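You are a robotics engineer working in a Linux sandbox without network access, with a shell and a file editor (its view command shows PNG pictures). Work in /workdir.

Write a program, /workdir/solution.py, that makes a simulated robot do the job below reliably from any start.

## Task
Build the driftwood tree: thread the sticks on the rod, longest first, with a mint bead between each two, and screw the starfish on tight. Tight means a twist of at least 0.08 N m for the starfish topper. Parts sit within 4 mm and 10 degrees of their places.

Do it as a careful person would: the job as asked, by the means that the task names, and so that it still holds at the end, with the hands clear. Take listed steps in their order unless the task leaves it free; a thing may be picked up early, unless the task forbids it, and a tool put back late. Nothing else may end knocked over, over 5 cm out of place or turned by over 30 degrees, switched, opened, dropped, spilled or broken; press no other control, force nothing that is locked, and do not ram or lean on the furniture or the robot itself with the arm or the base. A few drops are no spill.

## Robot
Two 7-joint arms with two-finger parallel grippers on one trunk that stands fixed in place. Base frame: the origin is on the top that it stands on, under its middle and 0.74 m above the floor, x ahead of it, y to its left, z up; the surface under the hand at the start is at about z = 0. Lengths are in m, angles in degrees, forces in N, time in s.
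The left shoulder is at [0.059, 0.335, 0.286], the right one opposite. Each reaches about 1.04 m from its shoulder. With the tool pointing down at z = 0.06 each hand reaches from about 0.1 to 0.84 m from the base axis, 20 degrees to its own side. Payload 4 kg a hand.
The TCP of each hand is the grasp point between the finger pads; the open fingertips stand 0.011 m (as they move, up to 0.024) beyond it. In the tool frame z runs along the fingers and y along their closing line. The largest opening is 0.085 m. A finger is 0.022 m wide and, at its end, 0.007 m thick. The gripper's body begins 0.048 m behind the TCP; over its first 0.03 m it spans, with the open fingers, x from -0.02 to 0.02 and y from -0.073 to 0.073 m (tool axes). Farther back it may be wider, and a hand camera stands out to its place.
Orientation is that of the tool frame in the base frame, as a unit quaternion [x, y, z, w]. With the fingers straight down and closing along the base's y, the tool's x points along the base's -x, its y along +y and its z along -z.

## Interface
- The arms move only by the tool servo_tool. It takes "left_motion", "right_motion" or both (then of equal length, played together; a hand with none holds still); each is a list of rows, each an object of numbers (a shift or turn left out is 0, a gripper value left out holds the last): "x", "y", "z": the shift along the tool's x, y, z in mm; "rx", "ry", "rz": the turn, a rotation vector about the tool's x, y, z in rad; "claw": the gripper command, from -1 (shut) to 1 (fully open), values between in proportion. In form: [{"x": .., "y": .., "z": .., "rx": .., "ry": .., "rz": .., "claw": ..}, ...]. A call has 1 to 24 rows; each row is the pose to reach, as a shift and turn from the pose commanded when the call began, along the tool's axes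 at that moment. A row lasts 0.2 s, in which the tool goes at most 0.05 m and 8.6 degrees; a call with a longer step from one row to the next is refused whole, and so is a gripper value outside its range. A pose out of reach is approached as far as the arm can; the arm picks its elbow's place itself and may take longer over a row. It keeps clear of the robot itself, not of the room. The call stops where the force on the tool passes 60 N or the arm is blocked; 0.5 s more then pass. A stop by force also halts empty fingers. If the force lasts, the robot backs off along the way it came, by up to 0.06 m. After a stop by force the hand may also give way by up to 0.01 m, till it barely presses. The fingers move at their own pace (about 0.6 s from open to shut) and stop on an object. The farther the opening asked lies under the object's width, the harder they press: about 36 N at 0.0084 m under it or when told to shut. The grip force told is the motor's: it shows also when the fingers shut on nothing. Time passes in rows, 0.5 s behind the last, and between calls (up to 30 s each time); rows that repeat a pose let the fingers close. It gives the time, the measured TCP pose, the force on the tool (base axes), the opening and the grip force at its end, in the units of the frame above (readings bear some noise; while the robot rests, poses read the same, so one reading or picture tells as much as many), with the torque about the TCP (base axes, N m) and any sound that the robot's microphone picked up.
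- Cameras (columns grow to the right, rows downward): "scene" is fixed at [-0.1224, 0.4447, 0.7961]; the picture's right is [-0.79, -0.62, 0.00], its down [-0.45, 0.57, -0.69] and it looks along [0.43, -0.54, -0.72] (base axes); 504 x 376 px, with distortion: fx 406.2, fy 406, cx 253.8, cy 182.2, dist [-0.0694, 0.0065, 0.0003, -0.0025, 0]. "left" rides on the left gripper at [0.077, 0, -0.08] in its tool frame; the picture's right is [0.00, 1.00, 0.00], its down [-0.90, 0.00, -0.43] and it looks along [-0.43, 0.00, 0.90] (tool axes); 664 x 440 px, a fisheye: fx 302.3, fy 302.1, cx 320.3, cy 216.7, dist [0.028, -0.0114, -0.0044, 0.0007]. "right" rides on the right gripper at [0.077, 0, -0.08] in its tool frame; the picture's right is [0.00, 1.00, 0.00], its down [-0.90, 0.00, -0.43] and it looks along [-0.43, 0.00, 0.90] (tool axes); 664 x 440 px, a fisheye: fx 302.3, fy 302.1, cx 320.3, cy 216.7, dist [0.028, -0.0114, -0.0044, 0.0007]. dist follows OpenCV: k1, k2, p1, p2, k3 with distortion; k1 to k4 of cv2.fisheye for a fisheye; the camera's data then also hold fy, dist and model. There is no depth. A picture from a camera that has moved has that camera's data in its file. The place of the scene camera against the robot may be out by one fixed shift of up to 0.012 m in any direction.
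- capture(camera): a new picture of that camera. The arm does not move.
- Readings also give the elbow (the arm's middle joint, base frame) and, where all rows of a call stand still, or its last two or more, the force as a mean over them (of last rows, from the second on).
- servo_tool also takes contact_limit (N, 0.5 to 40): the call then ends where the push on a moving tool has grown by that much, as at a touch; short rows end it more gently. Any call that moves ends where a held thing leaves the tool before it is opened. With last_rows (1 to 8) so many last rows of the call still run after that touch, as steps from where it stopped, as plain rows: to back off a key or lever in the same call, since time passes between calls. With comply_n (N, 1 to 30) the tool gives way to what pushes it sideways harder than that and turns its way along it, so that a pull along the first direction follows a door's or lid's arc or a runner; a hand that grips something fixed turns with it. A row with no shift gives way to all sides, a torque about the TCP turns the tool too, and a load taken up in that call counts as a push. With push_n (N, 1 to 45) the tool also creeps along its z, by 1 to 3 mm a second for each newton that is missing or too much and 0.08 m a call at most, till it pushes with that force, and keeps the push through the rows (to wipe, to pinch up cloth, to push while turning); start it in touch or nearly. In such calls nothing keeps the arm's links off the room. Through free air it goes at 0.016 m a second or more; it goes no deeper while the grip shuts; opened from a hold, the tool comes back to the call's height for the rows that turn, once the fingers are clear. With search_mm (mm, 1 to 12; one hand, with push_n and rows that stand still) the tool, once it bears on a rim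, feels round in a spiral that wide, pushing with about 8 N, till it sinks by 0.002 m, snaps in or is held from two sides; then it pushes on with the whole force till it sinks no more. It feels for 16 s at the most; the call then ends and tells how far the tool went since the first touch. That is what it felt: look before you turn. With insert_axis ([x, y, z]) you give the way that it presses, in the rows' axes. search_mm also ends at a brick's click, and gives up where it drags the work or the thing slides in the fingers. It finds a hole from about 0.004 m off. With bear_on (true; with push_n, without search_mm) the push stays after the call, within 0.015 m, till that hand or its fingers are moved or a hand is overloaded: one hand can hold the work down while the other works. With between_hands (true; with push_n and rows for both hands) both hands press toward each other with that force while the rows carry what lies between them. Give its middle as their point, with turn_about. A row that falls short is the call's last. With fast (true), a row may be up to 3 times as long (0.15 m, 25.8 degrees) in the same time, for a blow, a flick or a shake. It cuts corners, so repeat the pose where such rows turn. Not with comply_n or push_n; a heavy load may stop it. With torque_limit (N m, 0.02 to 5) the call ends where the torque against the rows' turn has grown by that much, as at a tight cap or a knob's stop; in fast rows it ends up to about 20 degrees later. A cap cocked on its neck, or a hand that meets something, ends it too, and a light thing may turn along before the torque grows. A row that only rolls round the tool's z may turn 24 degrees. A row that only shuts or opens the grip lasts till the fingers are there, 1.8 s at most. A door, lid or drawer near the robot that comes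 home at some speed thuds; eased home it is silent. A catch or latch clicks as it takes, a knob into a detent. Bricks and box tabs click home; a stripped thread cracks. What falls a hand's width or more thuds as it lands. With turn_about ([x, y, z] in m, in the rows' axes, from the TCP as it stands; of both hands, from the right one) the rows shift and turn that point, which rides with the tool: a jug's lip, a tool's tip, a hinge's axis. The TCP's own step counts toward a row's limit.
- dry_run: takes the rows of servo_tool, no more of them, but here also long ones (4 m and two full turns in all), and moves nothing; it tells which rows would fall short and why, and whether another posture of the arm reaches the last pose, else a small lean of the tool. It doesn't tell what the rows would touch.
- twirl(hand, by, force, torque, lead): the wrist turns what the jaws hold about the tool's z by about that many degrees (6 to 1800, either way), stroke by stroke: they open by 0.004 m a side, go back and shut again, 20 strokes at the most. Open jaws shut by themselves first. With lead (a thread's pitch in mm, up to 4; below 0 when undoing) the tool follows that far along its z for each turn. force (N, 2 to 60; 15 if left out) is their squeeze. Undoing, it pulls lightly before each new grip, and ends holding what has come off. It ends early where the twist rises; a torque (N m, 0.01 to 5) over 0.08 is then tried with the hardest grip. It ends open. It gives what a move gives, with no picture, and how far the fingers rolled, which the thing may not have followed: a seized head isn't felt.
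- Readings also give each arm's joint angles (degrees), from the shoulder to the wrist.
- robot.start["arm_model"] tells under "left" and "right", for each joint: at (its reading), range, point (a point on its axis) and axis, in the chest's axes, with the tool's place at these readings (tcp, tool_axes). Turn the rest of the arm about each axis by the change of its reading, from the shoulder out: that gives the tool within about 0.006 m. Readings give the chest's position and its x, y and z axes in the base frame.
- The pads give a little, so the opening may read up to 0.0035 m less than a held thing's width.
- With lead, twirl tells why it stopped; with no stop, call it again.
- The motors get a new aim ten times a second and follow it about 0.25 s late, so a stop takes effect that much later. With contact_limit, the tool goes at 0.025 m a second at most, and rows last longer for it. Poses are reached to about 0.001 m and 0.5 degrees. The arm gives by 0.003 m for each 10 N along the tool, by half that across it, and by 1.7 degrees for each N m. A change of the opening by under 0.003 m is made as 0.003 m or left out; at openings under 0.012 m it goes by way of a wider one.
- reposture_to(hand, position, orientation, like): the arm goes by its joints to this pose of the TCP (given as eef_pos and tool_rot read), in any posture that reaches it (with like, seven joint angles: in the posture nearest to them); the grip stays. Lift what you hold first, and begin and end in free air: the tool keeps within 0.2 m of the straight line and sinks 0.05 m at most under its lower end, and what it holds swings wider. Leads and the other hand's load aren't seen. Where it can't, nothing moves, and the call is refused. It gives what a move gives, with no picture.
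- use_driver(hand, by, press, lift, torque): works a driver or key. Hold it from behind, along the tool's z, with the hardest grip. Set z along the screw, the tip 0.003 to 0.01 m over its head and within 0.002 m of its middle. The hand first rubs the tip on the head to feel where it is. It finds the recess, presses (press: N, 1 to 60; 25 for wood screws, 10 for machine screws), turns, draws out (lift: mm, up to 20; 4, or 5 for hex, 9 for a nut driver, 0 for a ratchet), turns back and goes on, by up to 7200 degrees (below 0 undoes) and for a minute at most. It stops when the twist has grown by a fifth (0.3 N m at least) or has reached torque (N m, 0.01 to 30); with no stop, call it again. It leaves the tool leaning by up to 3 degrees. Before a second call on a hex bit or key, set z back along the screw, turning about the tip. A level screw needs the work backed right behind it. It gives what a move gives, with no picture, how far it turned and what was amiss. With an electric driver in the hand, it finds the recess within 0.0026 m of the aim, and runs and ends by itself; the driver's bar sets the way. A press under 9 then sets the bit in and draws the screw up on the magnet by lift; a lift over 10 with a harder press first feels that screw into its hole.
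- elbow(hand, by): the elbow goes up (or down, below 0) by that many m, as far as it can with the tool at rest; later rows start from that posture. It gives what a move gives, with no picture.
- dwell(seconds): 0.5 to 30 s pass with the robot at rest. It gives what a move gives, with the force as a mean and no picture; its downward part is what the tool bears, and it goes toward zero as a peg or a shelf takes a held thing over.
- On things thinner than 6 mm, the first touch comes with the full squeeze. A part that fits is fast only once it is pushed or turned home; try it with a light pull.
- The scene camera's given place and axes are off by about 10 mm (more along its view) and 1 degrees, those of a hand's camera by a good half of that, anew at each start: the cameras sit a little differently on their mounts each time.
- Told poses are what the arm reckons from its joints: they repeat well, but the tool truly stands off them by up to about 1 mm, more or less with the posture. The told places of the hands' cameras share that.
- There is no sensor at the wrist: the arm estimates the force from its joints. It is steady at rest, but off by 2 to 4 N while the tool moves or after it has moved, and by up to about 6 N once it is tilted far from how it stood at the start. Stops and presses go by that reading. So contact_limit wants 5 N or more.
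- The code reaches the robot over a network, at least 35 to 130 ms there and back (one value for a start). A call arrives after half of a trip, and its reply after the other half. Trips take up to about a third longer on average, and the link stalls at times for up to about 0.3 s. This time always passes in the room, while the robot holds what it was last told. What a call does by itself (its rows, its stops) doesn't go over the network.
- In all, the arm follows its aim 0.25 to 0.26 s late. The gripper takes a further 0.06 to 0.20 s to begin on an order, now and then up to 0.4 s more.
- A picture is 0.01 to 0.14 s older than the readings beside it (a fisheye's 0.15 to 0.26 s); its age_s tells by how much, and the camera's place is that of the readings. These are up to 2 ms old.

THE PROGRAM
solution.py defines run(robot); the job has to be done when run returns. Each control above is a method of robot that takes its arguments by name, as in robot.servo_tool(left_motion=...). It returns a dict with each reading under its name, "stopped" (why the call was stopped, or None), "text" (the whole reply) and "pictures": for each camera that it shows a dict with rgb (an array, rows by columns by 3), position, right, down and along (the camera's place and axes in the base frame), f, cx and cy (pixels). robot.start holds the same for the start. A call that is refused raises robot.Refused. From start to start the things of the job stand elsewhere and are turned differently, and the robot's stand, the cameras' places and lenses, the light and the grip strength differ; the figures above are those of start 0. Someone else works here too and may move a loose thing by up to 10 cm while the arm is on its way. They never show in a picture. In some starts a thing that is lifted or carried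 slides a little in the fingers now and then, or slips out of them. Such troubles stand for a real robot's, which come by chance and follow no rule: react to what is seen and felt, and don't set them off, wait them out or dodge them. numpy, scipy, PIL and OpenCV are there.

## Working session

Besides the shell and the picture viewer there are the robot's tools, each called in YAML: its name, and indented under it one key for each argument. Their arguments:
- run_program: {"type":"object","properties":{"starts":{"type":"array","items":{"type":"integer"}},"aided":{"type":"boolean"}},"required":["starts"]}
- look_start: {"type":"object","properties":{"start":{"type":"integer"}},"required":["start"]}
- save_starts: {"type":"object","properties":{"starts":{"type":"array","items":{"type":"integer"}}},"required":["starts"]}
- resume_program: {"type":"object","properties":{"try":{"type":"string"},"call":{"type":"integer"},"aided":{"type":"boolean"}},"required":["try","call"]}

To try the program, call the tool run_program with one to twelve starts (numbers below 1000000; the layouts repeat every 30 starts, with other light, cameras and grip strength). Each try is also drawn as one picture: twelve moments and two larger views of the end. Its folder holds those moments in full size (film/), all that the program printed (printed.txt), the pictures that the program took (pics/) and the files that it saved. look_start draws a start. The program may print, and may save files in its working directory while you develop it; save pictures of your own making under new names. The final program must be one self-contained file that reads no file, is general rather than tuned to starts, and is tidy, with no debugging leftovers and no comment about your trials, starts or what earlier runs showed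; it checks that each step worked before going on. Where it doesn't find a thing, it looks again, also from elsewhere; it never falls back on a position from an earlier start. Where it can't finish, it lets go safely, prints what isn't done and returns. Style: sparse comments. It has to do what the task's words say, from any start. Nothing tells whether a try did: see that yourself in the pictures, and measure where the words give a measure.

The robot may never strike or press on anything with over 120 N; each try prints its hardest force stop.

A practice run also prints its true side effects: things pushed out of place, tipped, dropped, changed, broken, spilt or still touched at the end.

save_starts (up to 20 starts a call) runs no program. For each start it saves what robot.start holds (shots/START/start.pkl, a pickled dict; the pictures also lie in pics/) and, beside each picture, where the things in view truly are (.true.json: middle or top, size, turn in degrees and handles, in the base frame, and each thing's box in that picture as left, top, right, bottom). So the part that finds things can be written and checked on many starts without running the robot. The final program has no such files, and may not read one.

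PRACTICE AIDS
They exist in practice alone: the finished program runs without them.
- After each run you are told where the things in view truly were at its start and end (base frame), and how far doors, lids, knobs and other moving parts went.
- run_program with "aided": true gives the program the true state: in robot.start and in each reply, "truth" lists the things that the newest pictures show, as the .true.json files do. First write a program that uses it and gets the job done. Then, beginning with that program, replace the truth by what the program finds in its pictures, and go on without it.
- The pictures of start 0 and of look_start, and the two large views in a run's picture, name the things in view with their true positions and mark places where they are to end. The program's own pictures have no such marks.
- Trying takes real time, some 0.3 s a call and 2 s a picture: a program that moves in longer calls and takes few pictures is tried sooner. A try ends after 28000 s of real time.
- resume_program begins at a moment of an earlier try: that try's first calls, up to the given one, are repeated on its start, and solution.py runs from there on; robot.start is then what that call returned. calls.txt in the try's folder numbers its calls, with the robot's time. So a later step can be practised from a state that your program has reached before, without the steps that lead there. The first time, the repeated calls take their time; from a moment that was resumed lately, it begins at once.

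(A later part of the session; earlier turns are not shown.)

```bash
cd /workdir && ls && wc -l src/*.py && cat mk.sh && diff -r src src_v9
```

```text
__pycache__
dev
final_v1.py
final_v2.py
final_v3.py
final_v4.py
mk.sh
pics
runs
shots
solution.py
src
src_v1
src_v2
src_v3
src_v4
src_v5
src_v6
src_v7
src_v8
src_v9
start0
view
  161 src/a_geom.py
  591 src/b_see.py
  176 src/c_arm.py
  168 src/d_bench.py
  623 src/e_job.py
   87 src/z_debug.py
 1806 total
#!/bin/bash
cd /workdir
if [ "$1" = final ]; then cat src/[a-e]_*.py | grep -v '^ *TRACE(' > solution.py; else cat src/*.py > solution.py; fi
python3 -m py_compile solution.py && wc -l solution.py
diff -r src/b_see.py src_v9/b_see.py
76c76
<         self.red_clipped, self.glare, _ = cv2.split(np.float32(cv2.blur(rgb, (3, 3)) > 245))
---
>         self.clipped = cv2.blur(rgb[..., 0], (3, 3)) > 245
153,155c153,154
<         # Clipping hides how warm the board's colour is. The dark slate is never clipped and sets a bound.
<         self.arm.board_tone[1] = max(self.arm.board_tone[1], self.arm.slate_tone[1] + 0.135)
<         self.arm.board_tone[2] = min(self.arm.board_tone[2], self.arm.slate_tone[2] - 0.25)
---
>         # Clipping hides how red wood is; the dark slate is never clipped and tells the least that it can be.
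>         self.arm.board_tone[1] = max(self.arm.board_tone[1], self.arm.slate_tone[1] + 0.13)
157c156
<         np.maximum(self.tones[..., 1], -0.05, out=self.tones[..., 1], where=self.red_clipped > 0)
---
>         self.tones[self.clipped, 1] = np.maximum(self.tones[self.clipped, 1], -0.05)
193d191
<     tones[..., 2] -= 0.2 * view.sample(view.glare, points)  # glare bleaches the board
251d248
<     red = np.ma.array(tones[..., 1], mask=view.sample(view.red_clipped, points) > 0.5)
262,263c259
<             mint = np.ma.median(red[row - 14:row + 15, col - 14:col + 15]) < -0.12
<             holes.append((summit(score, points, (row, col))[0], bool(mint)))
---
>             holes.append((summit(score, points, (row, col))[0], bool(np.median(rim[:, 1]) < -0.12)))
337c333
< def stick_by_colour(view, centre, length=None):
---
> def fit_stick(view, centre, length=None):
381,400d376
< def stick_by_rim(view, centre, length=None):
<     """The stick round a hole where glare has left only its dark rim, or None."""
<     points = grid(centre, 0.11, 0.11, 0.001)
<     light = cv2.GaussianBlur(view.sample(view.tones, points)[..., 0], (0, 0), 0.7)
<     rim = ramp(cv2.morphologyEx(light, cv2.MORPH_BLACKHAT, np.ones((11, 11))), 0.02, 0.12)
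<     rim[view.sample(view.unhidden, points) < 0.99] = np.nan
<     strips = {yaw: cv2.warpAffine(rim, cv2.getRotationMatrix2D((110, 110), yaw, 1), rim.shape)[95:126]
<               for yaw in range(180)}
<     along, size = abs(np.arange(-110, 111)) / 1000, length or STICK_LENGTHS[-1]
<     for _ in range(2):
<         yaw = max(strips, key=lambda a: np.nansum(strips[a][np.r_[:6, -6:0]][:, along < size / 2] - 0.3))
<         profile = strips[yaw].max(0)
<         profile -= np.nan_to_num(profile[(along > 0.008) & (along < 0.03)]).mean() / 2
<         size = length or max(STICK_LENGTHS, key=lambda size: np.nansum(profile[along < size / 2 + 0.005]))
<     if (profile[along < size / 2] <= 0).mean() > 0.35:
<         return None
<     whole = np.isfinite(profile[along < size / 2 + 0.008]).all()
<     return Part("stick", centre, turned(yaw), (size, STICK_WIDTH, STICK_HEIGHT), sure=whole)
< 
< 
410,412c386
<             centre = view.on_level(hole, ground + STICK_HEIGHT) - UP * STICK_HEIGHT / 2
<             glaring = view.sample(view.glare, grid(centre, 0.04, 0.04, 0.004)).mean() > 0.15
<             parts.append((stick_by_rim if glaring else stick_by_colour)(view, centre, length))
---
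>             parts.append(fit_stick(view, view.on_level(hole, ground + STICK_HEIGHT) - UP * STICK_HEIGHT / 2, length))
diff -r src/e_job.py src_v9/e_job.py
337c337
<         return [(view, view.clear_of(boxes) * (1 - view.glare * (kind == "stick"))) for view in views]
---
>         return [(view, view.clear_of(boxes)) for view in views]
```

```bash
cd /workdir && cat src/b_see.py
```

```text
def meet(origin, rays, box):
    """Which of the rays meet the box."""
    centre, axes, size = box
    ends = [((centre - origin) @ axes + way * np.array(size) / 2) / (rays @ axes + 1e-12) for way in (1, -1)]
    return np.minimum(*ends).max(-1).clip(0) <= np.maximum(*ends).min(-1)


@dataclass(eq=False)
class Part:
    """A part's box: x runs along it, z along its hole. It is sure when seen to rest upright on the ground."""
    kind: str
    centre: np.ndarray
    axes: np.ndarray
    size: tuple
    sure: bool = True

    @property
    def box(self):
        return self.centre, self.axes, self.size

    @property
    def yaw(self):
        return bearing(self.axes[:, 0])

    @property
    def upright(self):
        return abs(self.axes[2, 2]) > 0.97

    @property
    def top(self):
        return self.centre + self.axes[:, 2] * self.size[2] / 2

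    @property
    def bottom(self):
        return self.centre - self.axes[:, 2] * self.size[2] / 2

    @property
    def prongs(self):
        """Boxes round what sticks out of a starfish: its tips and, when it lies, its socket."""
        if self.kind != "starfish":
            return []
        prongs = [(tip, [0.003] * 3) for tip in STAR_TIPS] + [(SOCKET_AT, (0.018, 0.014, 0.022))] * (not self.upright)
        return [(self.centre + self.axes @ place, self.axes, size) for place, size in prongs]

    @property
    def balls(self):
        radius = max(self.size[1:]) / 2
        reach = max(0.0, self.size[0] / 2 - radius)
        spots = np.linspace(-reach, reach, 1 + int(np.ceil(reach / 0.008)))
        return np.array([[*(self.centre + s * self.axes[:, 0]), radius] for s in spots])

    def in_tool(self, pose):
        axes = tool_axes(pose)
        return replace(self, centre=axes.T @ (self.centre - pose[:3]), axes=axes.T @ self.axes)

    def in_room(self, pose):
        axes = tool_axes(pose)
        return replace(self, centre=pose[:3] + axes @ self.centre, axes=axes @ self.axes)

    def carrier(self, centre, axes):
        """For a part in the tool frame, the hand's pose that gives it this centre and these axes."""
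        tool = axes @ self.axes.T
        return pose_from(centre - tool @ self.centre, tool)


class View:
    """A hand camera's picture. The arm's measured mount corrects the camera's told place."""

    def __init__(self, picture, arm):
        self.picture, self.arm = picture, arm
        self.width = arm.width
        self.told = np.array([picture["right"], picture["down"], picture["along"]], float).T
        tool = self.told @ CAMERA_AXES.T
        self.pose = pose_from(np.array(picture["position"]) - tool @ CAMERA_AT, tool)
        rgb = np.array(picture["rgb"], np.float32)
        self.red_clipped, self.glare, _ = cv2.split(np.float32(cv2.blur(rgb, (3, 3)) > 245))
        rgb[..., 0] += 4 * np.clip(rgb[..., 0] - 247, 0, None)  # clipped red was brighter still
        smooth = np.log(cv2.GaussianBlur(rgb, (0, 0), 0.8) + 4)
        # Brightness, redness and blueness, all as logarithms.
        self.tones = np.dstack([np.log(rgb.mean(2) + 12), smooth[..., [0, 2]] - smooth[..., [1]]])

    @property
    def origin(self):
        return np.array(self.picture["position"]) + self.told @ self.arm.mount[:3]

    @property
    def axes(self):
        return self.told @ Rotation.from_rotvec(self.arm.mount[3:]).as_matrix()

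    def stretch(self, angle):
        return 1 + sum(k * angle ** (2 * i + 2) for i, k in enumerate(self.picture["dist"]))

    def pixels(self, points):
        p = self.picture
        c = (points - self.origin) @ self.axes
        radius = np.hypot(c[..., :1], c[..., 1:2]) + 1e-12
        angle = np.minimum(np.arctan2(radius, c[..., 2:]), 1.4)
        return [p["cx"], p["cy"]] + c[..., :2] / radius * angle * self.stretch(angle) * [p["f"], p["fy"]]

    def rays(self, pixels):
        p = self.picture
        flat = (pixels - np.array([p["cx"], p["cy"]])) / [p["f"], p["fy"]]
        angle = radius = np.linalg.norm(flat, axis=-1, keepdims=True) + 1e-12
        for _ in range(6):
            angle = radius / self.stretch(angle)
        return np.concatenate([np.sin(angle) * flat / radius, np.cos(angle)], -1) @ self.axes.T

    def on_level(self, point, z):
        """Where the line of sight through a point meets a height."""
        ray = point - self.origin
        return self.origin + ray * (z - self.origin[2]) / ray[2]

    def sample(self, image, points, outside=0.0):
        uv = self.pixels(points).astype(np.float32)
        return cv2.remap(image, uv[..., 0], uv[..., 1], cv2.INTER_LINEAR, borderValue=outside)

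    def unhidden(self):
        """1 where the picture shows the room, 0 on the fingers and outside the lens."""
        p = self.picture
        mask = np.zeros(self.tones.shape[:2], np.float32)
        cv2.circle(mask, (int(p["cx"]), int(p["cy"])), int(1.08 * p["f"]), 1, -1)
        balls = hand_balls(self.width)
        balls = balls[balls[:, 2] > -0.075]
        centres = self.pose[:3] + balls[:, :3] @ tool_axes(self.pose).T
        radii = p["f"] * (balls[:, 3] + 0.003) / np.linalg.norm(centres - self.origin, axis=1)
        for (u, v), radius in zip(self.pixels(centres), radii):
            cv2.circle(mask, (int(u), int(v)), int(radius), 0, -1)
        return mask

    def clear_of(self, boxes):
        """Like unhidden, but also 0 where the picture shows one of the boxes."""
        rows, cols = self.unhidden.shape
        rays = self.rays(np.dstack(np.meshgrid(np.arange(0.5, cols, 2), np.arange(0.5, rows, 2))))
        clear = np.ones(rays.shape[:2], np.float32)
        for box in boxes:
            clear[meet(self.origin, rays, box)] = 0
        return self.unhidden * cv2.resize(clear, (cols, rows))

    def balance(self, middle):
        """Makes the tones relative to the board's, as last seen where little of it shows."""
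        points = grid([*middle, BOARD_TOP], BOARD_SIZE[0] / 2 - 0.015, BOARD_SIZE[1] / 2 - 0.015, 0.004)
        shown = self.sample(self.unhidden, points) > 0.99
        shown &= abs(points[..., :2] - middle).max(-1) > FOOT_SIZE / 2 + 0.015
        shown &= unit(self.origin - points)[..., 2] > 0.35
        tones = self.sample(self.tones, points)[shown]
        if len(tones) > 1200:
            yellow = tones[:, 1] + tones[:, 2]
            self.arm.board_tone = np.median(tones[abs(yellow - np.percentile(yellow, 30)) < 0.05], 0)
        if self.arm.slate_tone is None:
            slate = grid([*middle, FOOT_TOP], 0.04, 0.04, 0.004)
            self.arm.slate_tone = np.median(self.sample(self.tones, slate), (0, 1))
        # Clipping hides how warm the board's colour is. The dark slate is never clipped and sets a bound.
        self.arm.board_tone[1] = max(self.arm.board_tone[1], self.arm.slate_tone[1] + 0.135)
        self.arm.board_tone[2] = min(self.arm.board_tone[2], self.arm.slate_tone[2] - 0.25)
        self.tones = self.tones - self.arm.board_tone.astype(np.float32)
        np.maximum(self.tones[..., 1], -0.05, out=self.tones[..., 1], where=self.red_clipped > 0)
        return self


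def grid(centre, half_x, half_y, step, axes=np.eye(3)):
    """Points of a plane; x runs along the columns."""
    x, y = (np.arange(-round(half / step), round(half / step) + 1) * step for half in (half_x, half_y))
    return np.asarray(centre) + x[None, :, None] * axes[:, 0] + y[:, None, None] * axes[:, 1]


def summit(score, points, at=None):
    """The point of a grid where a score peaks, between the cells."""
    row, col = at or np.array(np.unravel_index(score[1:-1, 1:-1].argmax(), score[1:-1, 1:-1].shape)) + 1
    point = points[row, col].copy()
    for r, c in ((1, 0), (0, 1)):
        before, peak, after = score[row - r, col - c], score[row, col], score[row + r, col + c]
        offset = (after - before) / (2 * max(2 * peak - before - after, 1e-9))
        point += np.clip(offset, -1, 1) * (points[row + r, col + c] - points[row, col])
    return point, float(score[row, col])


def disc_contrast(image, radius):
    """How much darker than its rim a disc (radius in cells) is, everywhere."""
    reach = int(1.5 * radius) + 1
    far = np.hypot(*np.mgrid[-reach:reach + 1, -reach:reach + 1]) / radius
    used = (far > 0.4) & (far < 1.5)
    kernel = np.clip((far - 1) / 0.15, -1, 1)
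    kernel = (kernel - kernel[used].mean()) * used
    return cv2.filter2D(image, -1, 2 * kernel / abs(kernel).sum())


def find_foot(view):
    """The middle of the slate's top: a square, darker and bluer than what lies on its four sides."""
    step = 0.002
    points = grid([0.35, 0, FOOT_TOP], 0.28, 0.4, step)
    tones = view.sample(view.tones, points)
    tones[..., 2] -= 0.2 * view.sample(view.glare, points)  # glare bleaches the board
    shown = view.sample(view.unhidden, points)
    side = round(FOOT_SIZE / step)

    def contrast(image):
        sides = [np.roll(cv2.blur(image, size), way * (side // 2 + 10), axis)
                 for axis, size in enumerate(((side, 19), (19, side))) for way in (1, -1)]
        return np.clip(cv2.blur(image, (side, side)) - np.max(sides, 0), 0, None)

    score = np.sqrt(contrast(tones[..., 2]) * contrast(-tones[..., 0])) * (cv2.blur(shown, (side + 10,) * 2) > 0.99)
    centre, sureness = summit(score, points)
    if sureness < 0.2:
        return None
    for yaw in (0, 90):
        edges = []
        for way in (turned(yaw), turned(yaw + 180)):
            strip = grid(centre + way[:, 0] * FOOT_SIZE / 2, 0.014, 0.03, 0.00025, way)
            profile = view.sample(view.tones, strip).mean(0) @ [1, 0, -1]
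            rise = np.convolve(np.gradient(profile), np.hanning(9), "same")
            weight = np.clip(rise - rise.max() / 2, 0, None)
            # Where the camera sees a side wall, that edge is not the top's.
            if (view.origin - centre) @ way[:, 0] < FOOT_SIZE / 2:
                edges.append(weight @ strip.mean(0) / weight.sum() - way[:, 0] * FOOT_SIZE / 2)
        centre = np.mean(edges, 0)
    return centre


def find_rod_tip(view, near):
    step = 0.0002
    points = grid([*near, ROD_TOP], 0.008, 0.008, step)
    score = -disc_contrast(view.sample(view.tones, points)[..., 0], 0.0028 / step)
    return summit(score[25:-25, 25:-25], points[25:-25, 25:-25])


def ramp(value, low, high):
    return np.clip((value - low) / (high - low), 0, 1)


def likeness(kind, tones):
    """How much tones look like a kind of part, or like the starfish's brass socket."""
    light, red, blue = np.moveaxis(tones, -1, 0)
    if kind == "stick":
        colour = ramp(blue, 0.02, 0.08) * ramp(blue, 0.26, 0.2) * ramp(red, -0.17, -0.11) * ramp(red, 0.08, 0.04)
    elif kind == "bead":
        colour = ramp(1.5 * red + blue, -0.08, -0.22) * ramp(blue, 0, 0.06)
    elif kind == "starfish":
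        colour = ramp(red + 0.2 * np.clip(light, -0.3, 0), 0.08, 0.22)
    else:
        colour = ramp(red + blue, -0.08, -0.3) * ramp(blue, -0.1, -0.25)
    return colour * ramp(light, -1.6, -1.3)


def find_holes(view, centre, half_x, half_y, z=BOARD_TOP + STICK_HEIGHT):
    """Dark round spots on a level, each with whether mint lies round it."""
    step = 0.0005
    points = grid([*centre, z], half_x + 0.01, half_y + 0.01, step)
    tones = view.sample(view.tones, points)
    shown = view.sample(view.unhidden, points) > 0.99
    red = np.ma.array(tones[..., 1], mask=view.sample(view.red_clipped, points) > 0.5)
    score = disc_contrast(tones[..., 0], HOLE / 2 / step)
    peaks = (score == cv2.dilate(score, np.ones((21, 21)))) & (score > 0.15)
    turns = np.linspace(0, 2 * np.pi, 16, endpoint=False)
    ring = np.round(0.0065 / step * np.array([np.sin(turns), np.cos(turns)])).astype(int)
    holes = []
    for row, col in np.argwhere(peaks[20:-20, 20:-20]) + 20:
        rim = tones[row + ring[0], col + ring[1]]
        dark = tones[row - 3:row + 4, col - 3:col + 4, 0].mean()
        light = np.median(rim[:, 0])
        if shown[row + ring[0], col + ring[1]].all() and rim[:, 0].min() - dark > max(0.3, 0.6 * (light - dark)):
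            mint = np.ma.median(red[row - 14:row + 15, col - 14:col + 15]) < -0.12
            holes.append((summit(score, points, (row, col))[0], bool(mint)))
    return holes


def hole_near(view, part, reach):
    """A point on the line of sight to a part's hole, even from low down, or None."""
    step = 0.0004
    sight = unit(view.origin - part.top)
    across = unit(np.cross(part.axes[:, 2], sight))
    squash = max(sight @ part.axes[:, 2], 0.3)
    points = grid(part.top, 0.014, reach / squash + 0.008, step, np.c_[across, np.cross(sight, across) * squash])
    light = view.sample(view.tones, points)[..., 0]
    soft = cv2.blur(light, (5, 5))
    rim = np.min([np.roll(soft, np.round(16 * heading(a)[:2]).astype(int), (0, 1)) for a in range(0, 360, 45)], 0)
    score = disc_contrast(light, HOLE / 2 / step) * (cv2.dilate(rim - soft, np.ones((7, 7))) > 0.15)
    point, contrast = summit(score[18:-18, 18:-18], points[18:-18, 18:-18])
    return point if contrast > 0.15 else None


def still_there(view, part, boxes):
    """False only where the view shows the part's place, unhidden by the boxes, without it."""
    sight = np.linspace(np.r_[view.origin, 0], np.r_[part.top, 0.005], 30)
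    if box_gaps(sight[None], boxes)[0] < 0 or view.sample(view.unhidden, part.top[None, None]) < 1:
        return True
    if part.kind == "stick":
        hole = hole_near(view, part, 0.004)
        return hole is not None and abs(hole - part.top)[2] < 0.002
    tones = view.sample(view.tones, grid(part.centre + 0.003 * part.axes[:, 2], 0.005, 0.005, 0.001))
    return likeness(part.kind, tones).mean() > 0.4


def adjust(arm, sightings, heights):
    """Fits the camera's mount and some points of known height to sightings (view, point's index, pixel)."""
    def misses(x):
        arm.mount = x[:6] / 1000
        points = x[6:].reshape(-1, 3) / 1000
        seen = [view.pixels(points[[k for v, k, _ in sightings if v is view]]) for view in views]
        return np.r_[(np.concatenate(seen) - wanted).ravel(), x[:6] / 25, (points[:, 2] - heights) * 500]

    views = list(dict.fromkeys(view for view, _, _ in sightings))
    wanted = np.array([v.pixels(point) for view in views for v, _, point in sightings if v is view])
    guess = [np.mean([point for _, i, point in sightings if i == k], 0) for k in range(len(heights))]
    fit = least_squares(misses, 1000 * np.r_[arm.mount, np.ravel(guess)], loss="soft_l1", f_scale=0.4)
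    error = float(np.median(abs(misses(fit.x)[:wanted.size])))
    return fit.x[6:].reshape(-1, 3) / 1000, error


def calibrate(arm, views):
    """Measures the camera's mount. Returns the rod's place, or None if the views don't agree on it."""
    def feet():
        found = [(view, 0, find_foot(view)) for view in views]
        return [s for s in found if s[2] is not None and abs(s[2] - s[0].origin)[:2].max() < FOOT_SIZE / 2]

    arm.mount = np.zeros(6)
    if len(feet()) < 3:
        return None
    points, error = adjust(arm, feet(), [FOOT_TOP])
    for reach in (0.018, 0.006):
        sightings, points = feet(), [np.r_[points[0, :2], FOOT_TOP]]
        for view in views:
            for hole, mint in find_holes(view, points[0][:2], BOARD_SIZE[0] / 2 - 0.01, BOARD_SIZE[1] / 2):
                hole = view.on_level(hole, BOARD_TOP + (BEAD_HEIGHT if mint else STICK_HEIGHT))
                if unit(view.origin - hole)[2] < 0.74:
                    continue
                apart = np.linalg.norm(np.array(points) - hole, axis=1)
                if apart.min() > reach:
                    points.append(hole)
                sightings.append((view, int(apart.argmin()) if apart.min() <= reach else len(apart), hole))
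        points, error = adjust(arm, sightings, np.array(points)[:, 2])
    tips = [find_rod_tip(view, points[0, :2]) for view, index, _ in sightings if index == 0]
    tips = [tip[:2] for tip, sureness in tips if sureness > 0.05]
    return np.mean(tips + [points[0, :2]], 0) if tips and error < 1 else None


def stick_by_colour(view, centre, length=None):
    """The stick that lies round a hole, or None."""
    step = 0.002
    wood = np.where(view.unhidden > 0, likeness("stick", view.tones), np.float32("nan"))

    def strip_at(yaw, half):
        return view.sample(wood, grid(centre, half, 0.024, step, turned(yaw)), np.nan)

    def alone(strip):
        """Leaves out the neighbours: they have no twin across the hole."""
        return np.fmin(strip, strip[::-1, ::-1])

    def ridge(strip, choose):
        return choose(*(strip[9:16].mean(0) - side.mean(0) for side in (strip[:3], strip[-3:])))

    def strength(yaw, half):
        rise = ridge(alone(strip_at(yaw, half)), np.fmin)
        return np.nansum(rise) / len(rise)

    yaw = max(range(0, 180, 4), key=lambda a: strength(a, 0.05))
    height = strength(yaw, 0.026)
    if height < 0.3:
        return None
    along, across = np.arange(-55, 56) * step, np.arange(-10, 11) * step
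    for _ in range(3):
        strip = strip_at(yaw, along[-1])
        rise = ridge(strip, np.fmax) - height / 2
        ends = []
        for run in (rise[55:], rise[55::-1]):
            end = np.nancumsum(run).argmax()
            if end < 52 and np.isfinite(run[end:end + 3]).all():
                ends.append((end + 0.5) * step)
        whole = len(ends) == 2 and np.ptp(ends) < 0.014
        measured = length or (sum(ends) if whole else 2 * min(ends, default=0.06))
        strip = alone(strip)
        weight = np.clip((strip[2:-2] - strip[9:16].mean(0)) / height + 0.75, 0, 0.5)
        used = (abs(along) < measured / 2 - 0.005) & (abs(along) > 0.008) & (weight.sum(0) > 1)
        if used.sum() > 8:
            line = np.polyfit(along[used], across @ weight[:, used] / weight[:, used].sum(0), 1)
            yaw += np.degrees(np.arctan(line[0]))
    size = min(STICK_LENGTHS, key=lambda size: abs(size - measured))
    return Part("stick", centre, turned(yaw), (size, STICK_WIDTH, STICK_HEIGHT), sure=whole)


def stick_by_rim(view, centre, length=None):
    """The stick round a hole where glare has left only its dark rim, or None."""
    points = grid(centre, 0.11, 0.11, 0.001)
    light = cv2.GaussianBlur(view.sample(view.tones, points)[..., 0], (0, 0), 0.7)
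    rim = ramp(cv2.morphologyEx(light, cv2.MORPH_BLACKHAT, np.ones((11, 11))), 0.02, 0.12)
    rim[view.sample(view.unhidden, points) < 0.99] = np.nan
    strips = {yaw: cv2.warpAffine(rim, cv2.getRotationMatrix2D((110, 110), yaw, 1), rim.shape)[95:126]
              for yaw in range(180)}
    along, size = abs(np.arange(-110, 111)) / 1000, length or STICK_LENGTHS[-1]
    for _ in range(2):
        yaw = max(strips, key=lambda a: np.nansum(strips[a][np.r_[:6, -6:0]][:, along < size / 2] - 0.3))
        profile = strips[yaw].max(0)
        profile -= np.nan_to_num(profile[(along > 0.008) & (along < 0.03)]).mean() / 2
        size = length or max(STICK_LENGTHS, key=lambda size: np.nansum(profile[along < size / 2 + 0.005]))
    if (profile[along < size / 2] <= 0).mean() > 0.35:
        return None
    whole = np.isfinite(profile[along < size / 2 + 0.008]).all()
    return Part("stick", centre, turned(yaw), (size, STICK_WIDTH, STICK_HEIGHT), sure=whole)


def flat_parts(view, middle, centre, half_x, half_y, length=None):
    """The sticks and beads in an area that lie with their holes up."""
    parts = []
    for hole, mint in find_holes(view, centre, half_x, half_y):
        ground = ground_under(hole, middle)
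        if mint:
            centre = view.on_level(hole, ground + BEAD_HEIGHT) - UP * BEAD_HEIGHT / 2
            parts.append(Part("bead", centre, np.eye(3), BEAD_SIZE))
        else:
            centre = view.on_level(hole, ground + STICK_HEIGHT) - UP * STICK_HEIGHT / 2
            glaring = view.sample(view.glare, grid(centre, 0.04, 0.04, 0.004)).mean() > 0.15
            parts.append((stick_by_rim if glaring else stick_by_colour)(view, centre, length))
    return [part for part in parts if part]


def parts_with_holes(views, middle):
    """Every whole sighting of a flat part; first those that the most and the steepest views agree on."""
    sightings = [(unit(view.origin - part.centre)[2] ** 6, part) for view in views
                 for part in flat_parts(view, middle, middle - [0.02, 0], 0.19, 0.44) if part.sure]

    def support(weight, part):
        return weight + sum(more for more, other in sightings
                            if other.size == part.size and np.linalg.norm(other.centre - part.centre) < 0.008)

    return [part for _, part in sorted(sightings, key=lambda sighting: -support(*sighting))]


def shows(view, part):
    points = grid(part.top, part.size[0] / 2 - 0.008, part.size[1] / 2 - 0.005, 0.002, part.axes)
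    return likeness(part.kind, view.sample(view.tones, points)).mean() > 0.75


def ground_under(point, middle):
    off = abs(point[:2] - middle)
    if off.max() < FOOT_SIZE / 2:
        return FOOT_TOP
    return BOARD_TOP if (off < np.array(BOARD_SIZE) / 2).all() else 0.0


def find_leaflet(views, middle):
    """The box of the leaflet, from its white lower edge on the table behind the board, or None."""
    points = grid([middle[0] + 0.175, middle[1], 0], 0.04, 0.36, 0.001)[::5]
    edge = []
    for view in views:
        white = view.sample(view.tones, points)[..., 2] > 0.1
        shown = view.sample(view.unhidden, points).min(1) > 0.99
        first = np.cumsum(0.5 - white, axis=1).argmax(1)
        edge += [points[row, first[row]] for row in np.flatnonzero(shown & (first < white.shape[1] - 10))]
    if len(edge) < 40:
        return None
    x, y = np.array(edge)[:, :2].T
    lines = itertools.product(np.arange(-0.1, 0.1, 0.004), np.arange(x.min(), x.max(), 0.001))
    on = max((abs(x - x0 - slope * (y - middle[1])) < 0.002 for slope, x0 in lines), key=np.sum)
    line = np.polyfit(y[on], x[on], 1)
    low, high = np.percentile(y[on], (0.5, 99.5))
    axes = turned(-np.degrees(np.arctan(line[0])), LEAFLET_LEAN)
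    foot = np.array([np.polyval(line, (low + high) / 2), (low + high) / 2, 0])
    return foot + axes @ [0.02, 0, 0.15], axes, (0.04, high - low + 0.03, 0.3)


def filling(part):
    """Balls that fill a part round its middle, and which of them are brass."""
    if part.kind == "stick":
        end = 500 * part.size[0] - 6
        balls = [(x, y, 0, 6.5) for x in np.linspace(-end, end, int(end / 3)) for y in (-5, 5)]
    elif part.kind == "bead":
        balls = [(*(out * heading(a)[:2]), z, radius) for a in range(0, 360, 30)
                 for out, z, radius in ((3, 0, 8), (6.2, 4.5, 3.5), (6.2, -4.5, 3.5))]
    else:
        balls = [(*(1000 * STAR_HUB + s * arm), min(7.0, 1.5 + 0.26 * (27 - s)))
                 for arm in STAR_ARMS for s in (3, 7, 11, 14, 17, 19.5, 22, 24, 25.5, 27)]
    socket = [(*(4.3 * heading(a)[:2]), z, 3) for a in range(0, 360, 45) for z in (-29, -25.5, -22, -18.5, -15)]
    filled = np.array(balls + socket * (part.kind == "starfish")) / 1000
    return filled, np.arange(len(filled)) >= len(balls)


def sight_of(part, view, clear):
    """Rays round a part; for each, whether it is clear, and how much the picture is like the part and like brass."""
    half = max(part.size) / 2 + 0.014
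    points = grid(part.centre, half, half, half / 46, np.linalg.svd([part.centre - view.origin])[2][::-1].T)
    tones = view.sample(view.tones, points)
    shown = view.sample(clear, points) > 0.99
    brass = likeness("socket", tones) * shown * (part.kind == "starfish")
    return view.origin, unit(points - view.origin), shown, np.maximum(likeness(part.kind, tones) * shown, brass), brass


def fit_outline(part, sights, placing, guesses):
    """The part placed so that its outline fits the sights best, and the share of it that doesn't fit.

    placing maps a list of numbers to a centre and axes.
    """
    balls, socket = filling(part)

    def gaps(x, origin, rays):
        centre, axes = placing(x)
        to = centre + balls[:, :3] @ axes.T - origin
        return np.sqrt(abs((to ** 2).sum(1) - (rays @ to.T) ** 2)) - balls[:, 3]

    def misses(x, samples, soft):
        out = []
        for origin, rays, alike, brass in samples:
            gap = gaps(x, origin, rays)
            out += [0.5 - 0.5 * np.tanh(gap.min(1) / soft) - alike,
                    brass * (0.5 + 0.5 * np.tanh(gap[:, socket].min(1, initial=1) / soft))]
        return np.concatenate(out)

    rough = [(origin, rays[::3, ::3][shown[::3, ::3]], *(cv2.blur(m, (5, 5))[::3, ::3][shown[::3, ::3]] for m in masks))
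             for origin, rays, shown, *masks in sights]
    soft = 0.001 + max(part.size) / 40
    fits = [least_squares(misses, guess, args=(rough, soft), method="lm", ftol=1e-3) for guess in guesses]
    x = min(fits, key=lambda fit: fit.cost).x
    fine = []
    for origin, rays, shown, alike, brass in sights:
        used = shown & (gaps(x, origin, rays).min(-1) < np.where(alike > 0.5, 0.012, 0.004))
        fine.append((origin, rays[used], alike[used], brass[used]))
    area = sum(alike.sum() for _, _, alike, _ in fine)
    if area < 20:
        return part, np.inf
    best = least_squares(misses, x, args=(fine, soft / 3), method="lm", ftol=1e-4)
    centre, axes = placing(best.x)
    return replace(part, centre=centre, axes=axes), 2 * best.cost / area


def spot(part, looks, middle, leaflet):
    """Roughly where the looks (view, mask) agree on a part's colour and size, or None."""
    step = 0.004
    images = [np.dstack([likeness(part.kind, view.tones) * clear, clear]) for view, clear in looks]
    cells = grid([0, 0, 0], part.size[0] / 2 + 0.024, part.size[0] / 2 + 0.024, step)
    kernels = {}
    for yaw in range(0, 180, 10):
        over = (abs(cells @ turned(yaw)) - np.array(part.size) / 2)[..., :2].max(-1)
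        inside, rim = over < 0, (over > 0.006) & (over < 0.02)
        kernels[yaw] = inside / inside.sum() - rim / rim.sum()
    options = []
    for z in np.arange(0.008, 0.12 if part.kind == "stick" else 0.08, 0.008):
        points = grid([*middle, z], 0.3, 0.6, step)
        alike, shown = np.moveaxis(sum(view.sample(image, points) for (view, _), image in zip(looks, images)), -1, 0)
        depth, aside, _ = np.moveaxis((points - leaflet[0]) @ leaflet[1], -1, 0)
        free = (depth < -leaflet[2][0] / 2 - 0.004) | (abs(aside) > leaflet[2][1] / 2)
        solid = ramp(alike / np.maximum(shown, 2), 0.5, 0.85) * free
        options += [(*summit(cv2.filter2D(solid, -1, kernel), points), yaw) for yaw, kernel in kernels.items()]
    centre, score, yaw = max(options, key=lambda option: option[1])
    return replace(part, centre=centre, axes=turned(yaw), sure=False) if score > 0.12 else None


def outline(part, looks, middle):
    """A roughly known part as it stands or lies, and the share of it that doesn't fit."""
    sights = [sight for sight in (sight_of(part, *look) for look in looks) if sight[3].sum() > 100]
    if len(sights) < 2:
        return part, np.inf
    near = 1000 * part.centre
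    turns = {"stick": [(part.yaw, pitch, 0) for pitch in (-20, 0, 20)],
             "bead": [(yaw, 0, 80) for yaw in range(0, 180, 45)],
             "starfish": [(yaw, 0, 70) for yaw in range(0, 360, 45)]}[part.kind]
    found, misfit = fit_outline(replace(part, sure=False), sights, lambda x: (x[:3] / 1000, turned(*x[3:])),
                                [[*near, *turn] for turn in turns])
    if part.kind == "stick":
        found.axes = turned(found.yaw, -np.degrees(np.arcsin(found.axes[2, 0])))
    if part.kind == "bead":
        across = unit(np.cross(found.axes[:, 2], UP))
        found.axes = np.c_[across, np.cross(found.axes[:, 2], across), found.axes[:, 2]]
    if part.kind == "starfish":
        grounds = {ground_under(part.centre + 0.017 * heading(a), middle) for a in range(45, 360, 90)}
        standing, miss = min((fit_outline(replace(part, sure=True), sights,
                                          lambda x, z=ground + part.size[2] / 2: (np.r_[x[:2] / 1000, z], turned(x[2])),
                                          [[*near[:2], yaw] for yaw in range(0, 180, 45)]) for ground in grounds),
                             key=lambda fit: fit[1])
        if miss < 1.3 * misfit or found.axes[2, 2] > 0.97:
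            found, misfit = standing, miss
    TRACE("fit", None, found, misfit)
    return found, misfit


def fan_seen(sticks, looks):
    """The yaws of the sticks on the rod, from the outline of them all; in doubt, those that they are given with."""
    def cover(stick, turn):
        box = stick.centre, turned(stick.yaw + turn), np.subtract(stick.size, 0.003)
        return np.concatenate([meet(origin, rays[shown], box) for origin, rays, shown, _, _ in sights])

    tree = replace(sticks[0], centre=np.mean([stick.centre for stick in sticks], 0))
    sights = [sight_of(tree, *look) for look in looks]
    wood = np.concatenate([alike[shown] for _, _, shown, alike, _ in sights]) - 0.5
    turns = np.array(sorted(range(-90, 90, 2), key=abs))
    covers = np.array([[cover(stick, turn) for turn in turns] for stick in sticks])
    best = np.zeros(len(sticks), int)
    for i in [*range(len(sticks))] * 3:
        others = np.delete(covers[range(len(sticks)), best], i, 0).any(0)
        best[i] = (covers[i] @ (wood * ~others) - np.minimum(abs(turns), 20)).argmax()
    return [stick.yaw + turn for stick, turn in zip(sticks, turns[best])]
```

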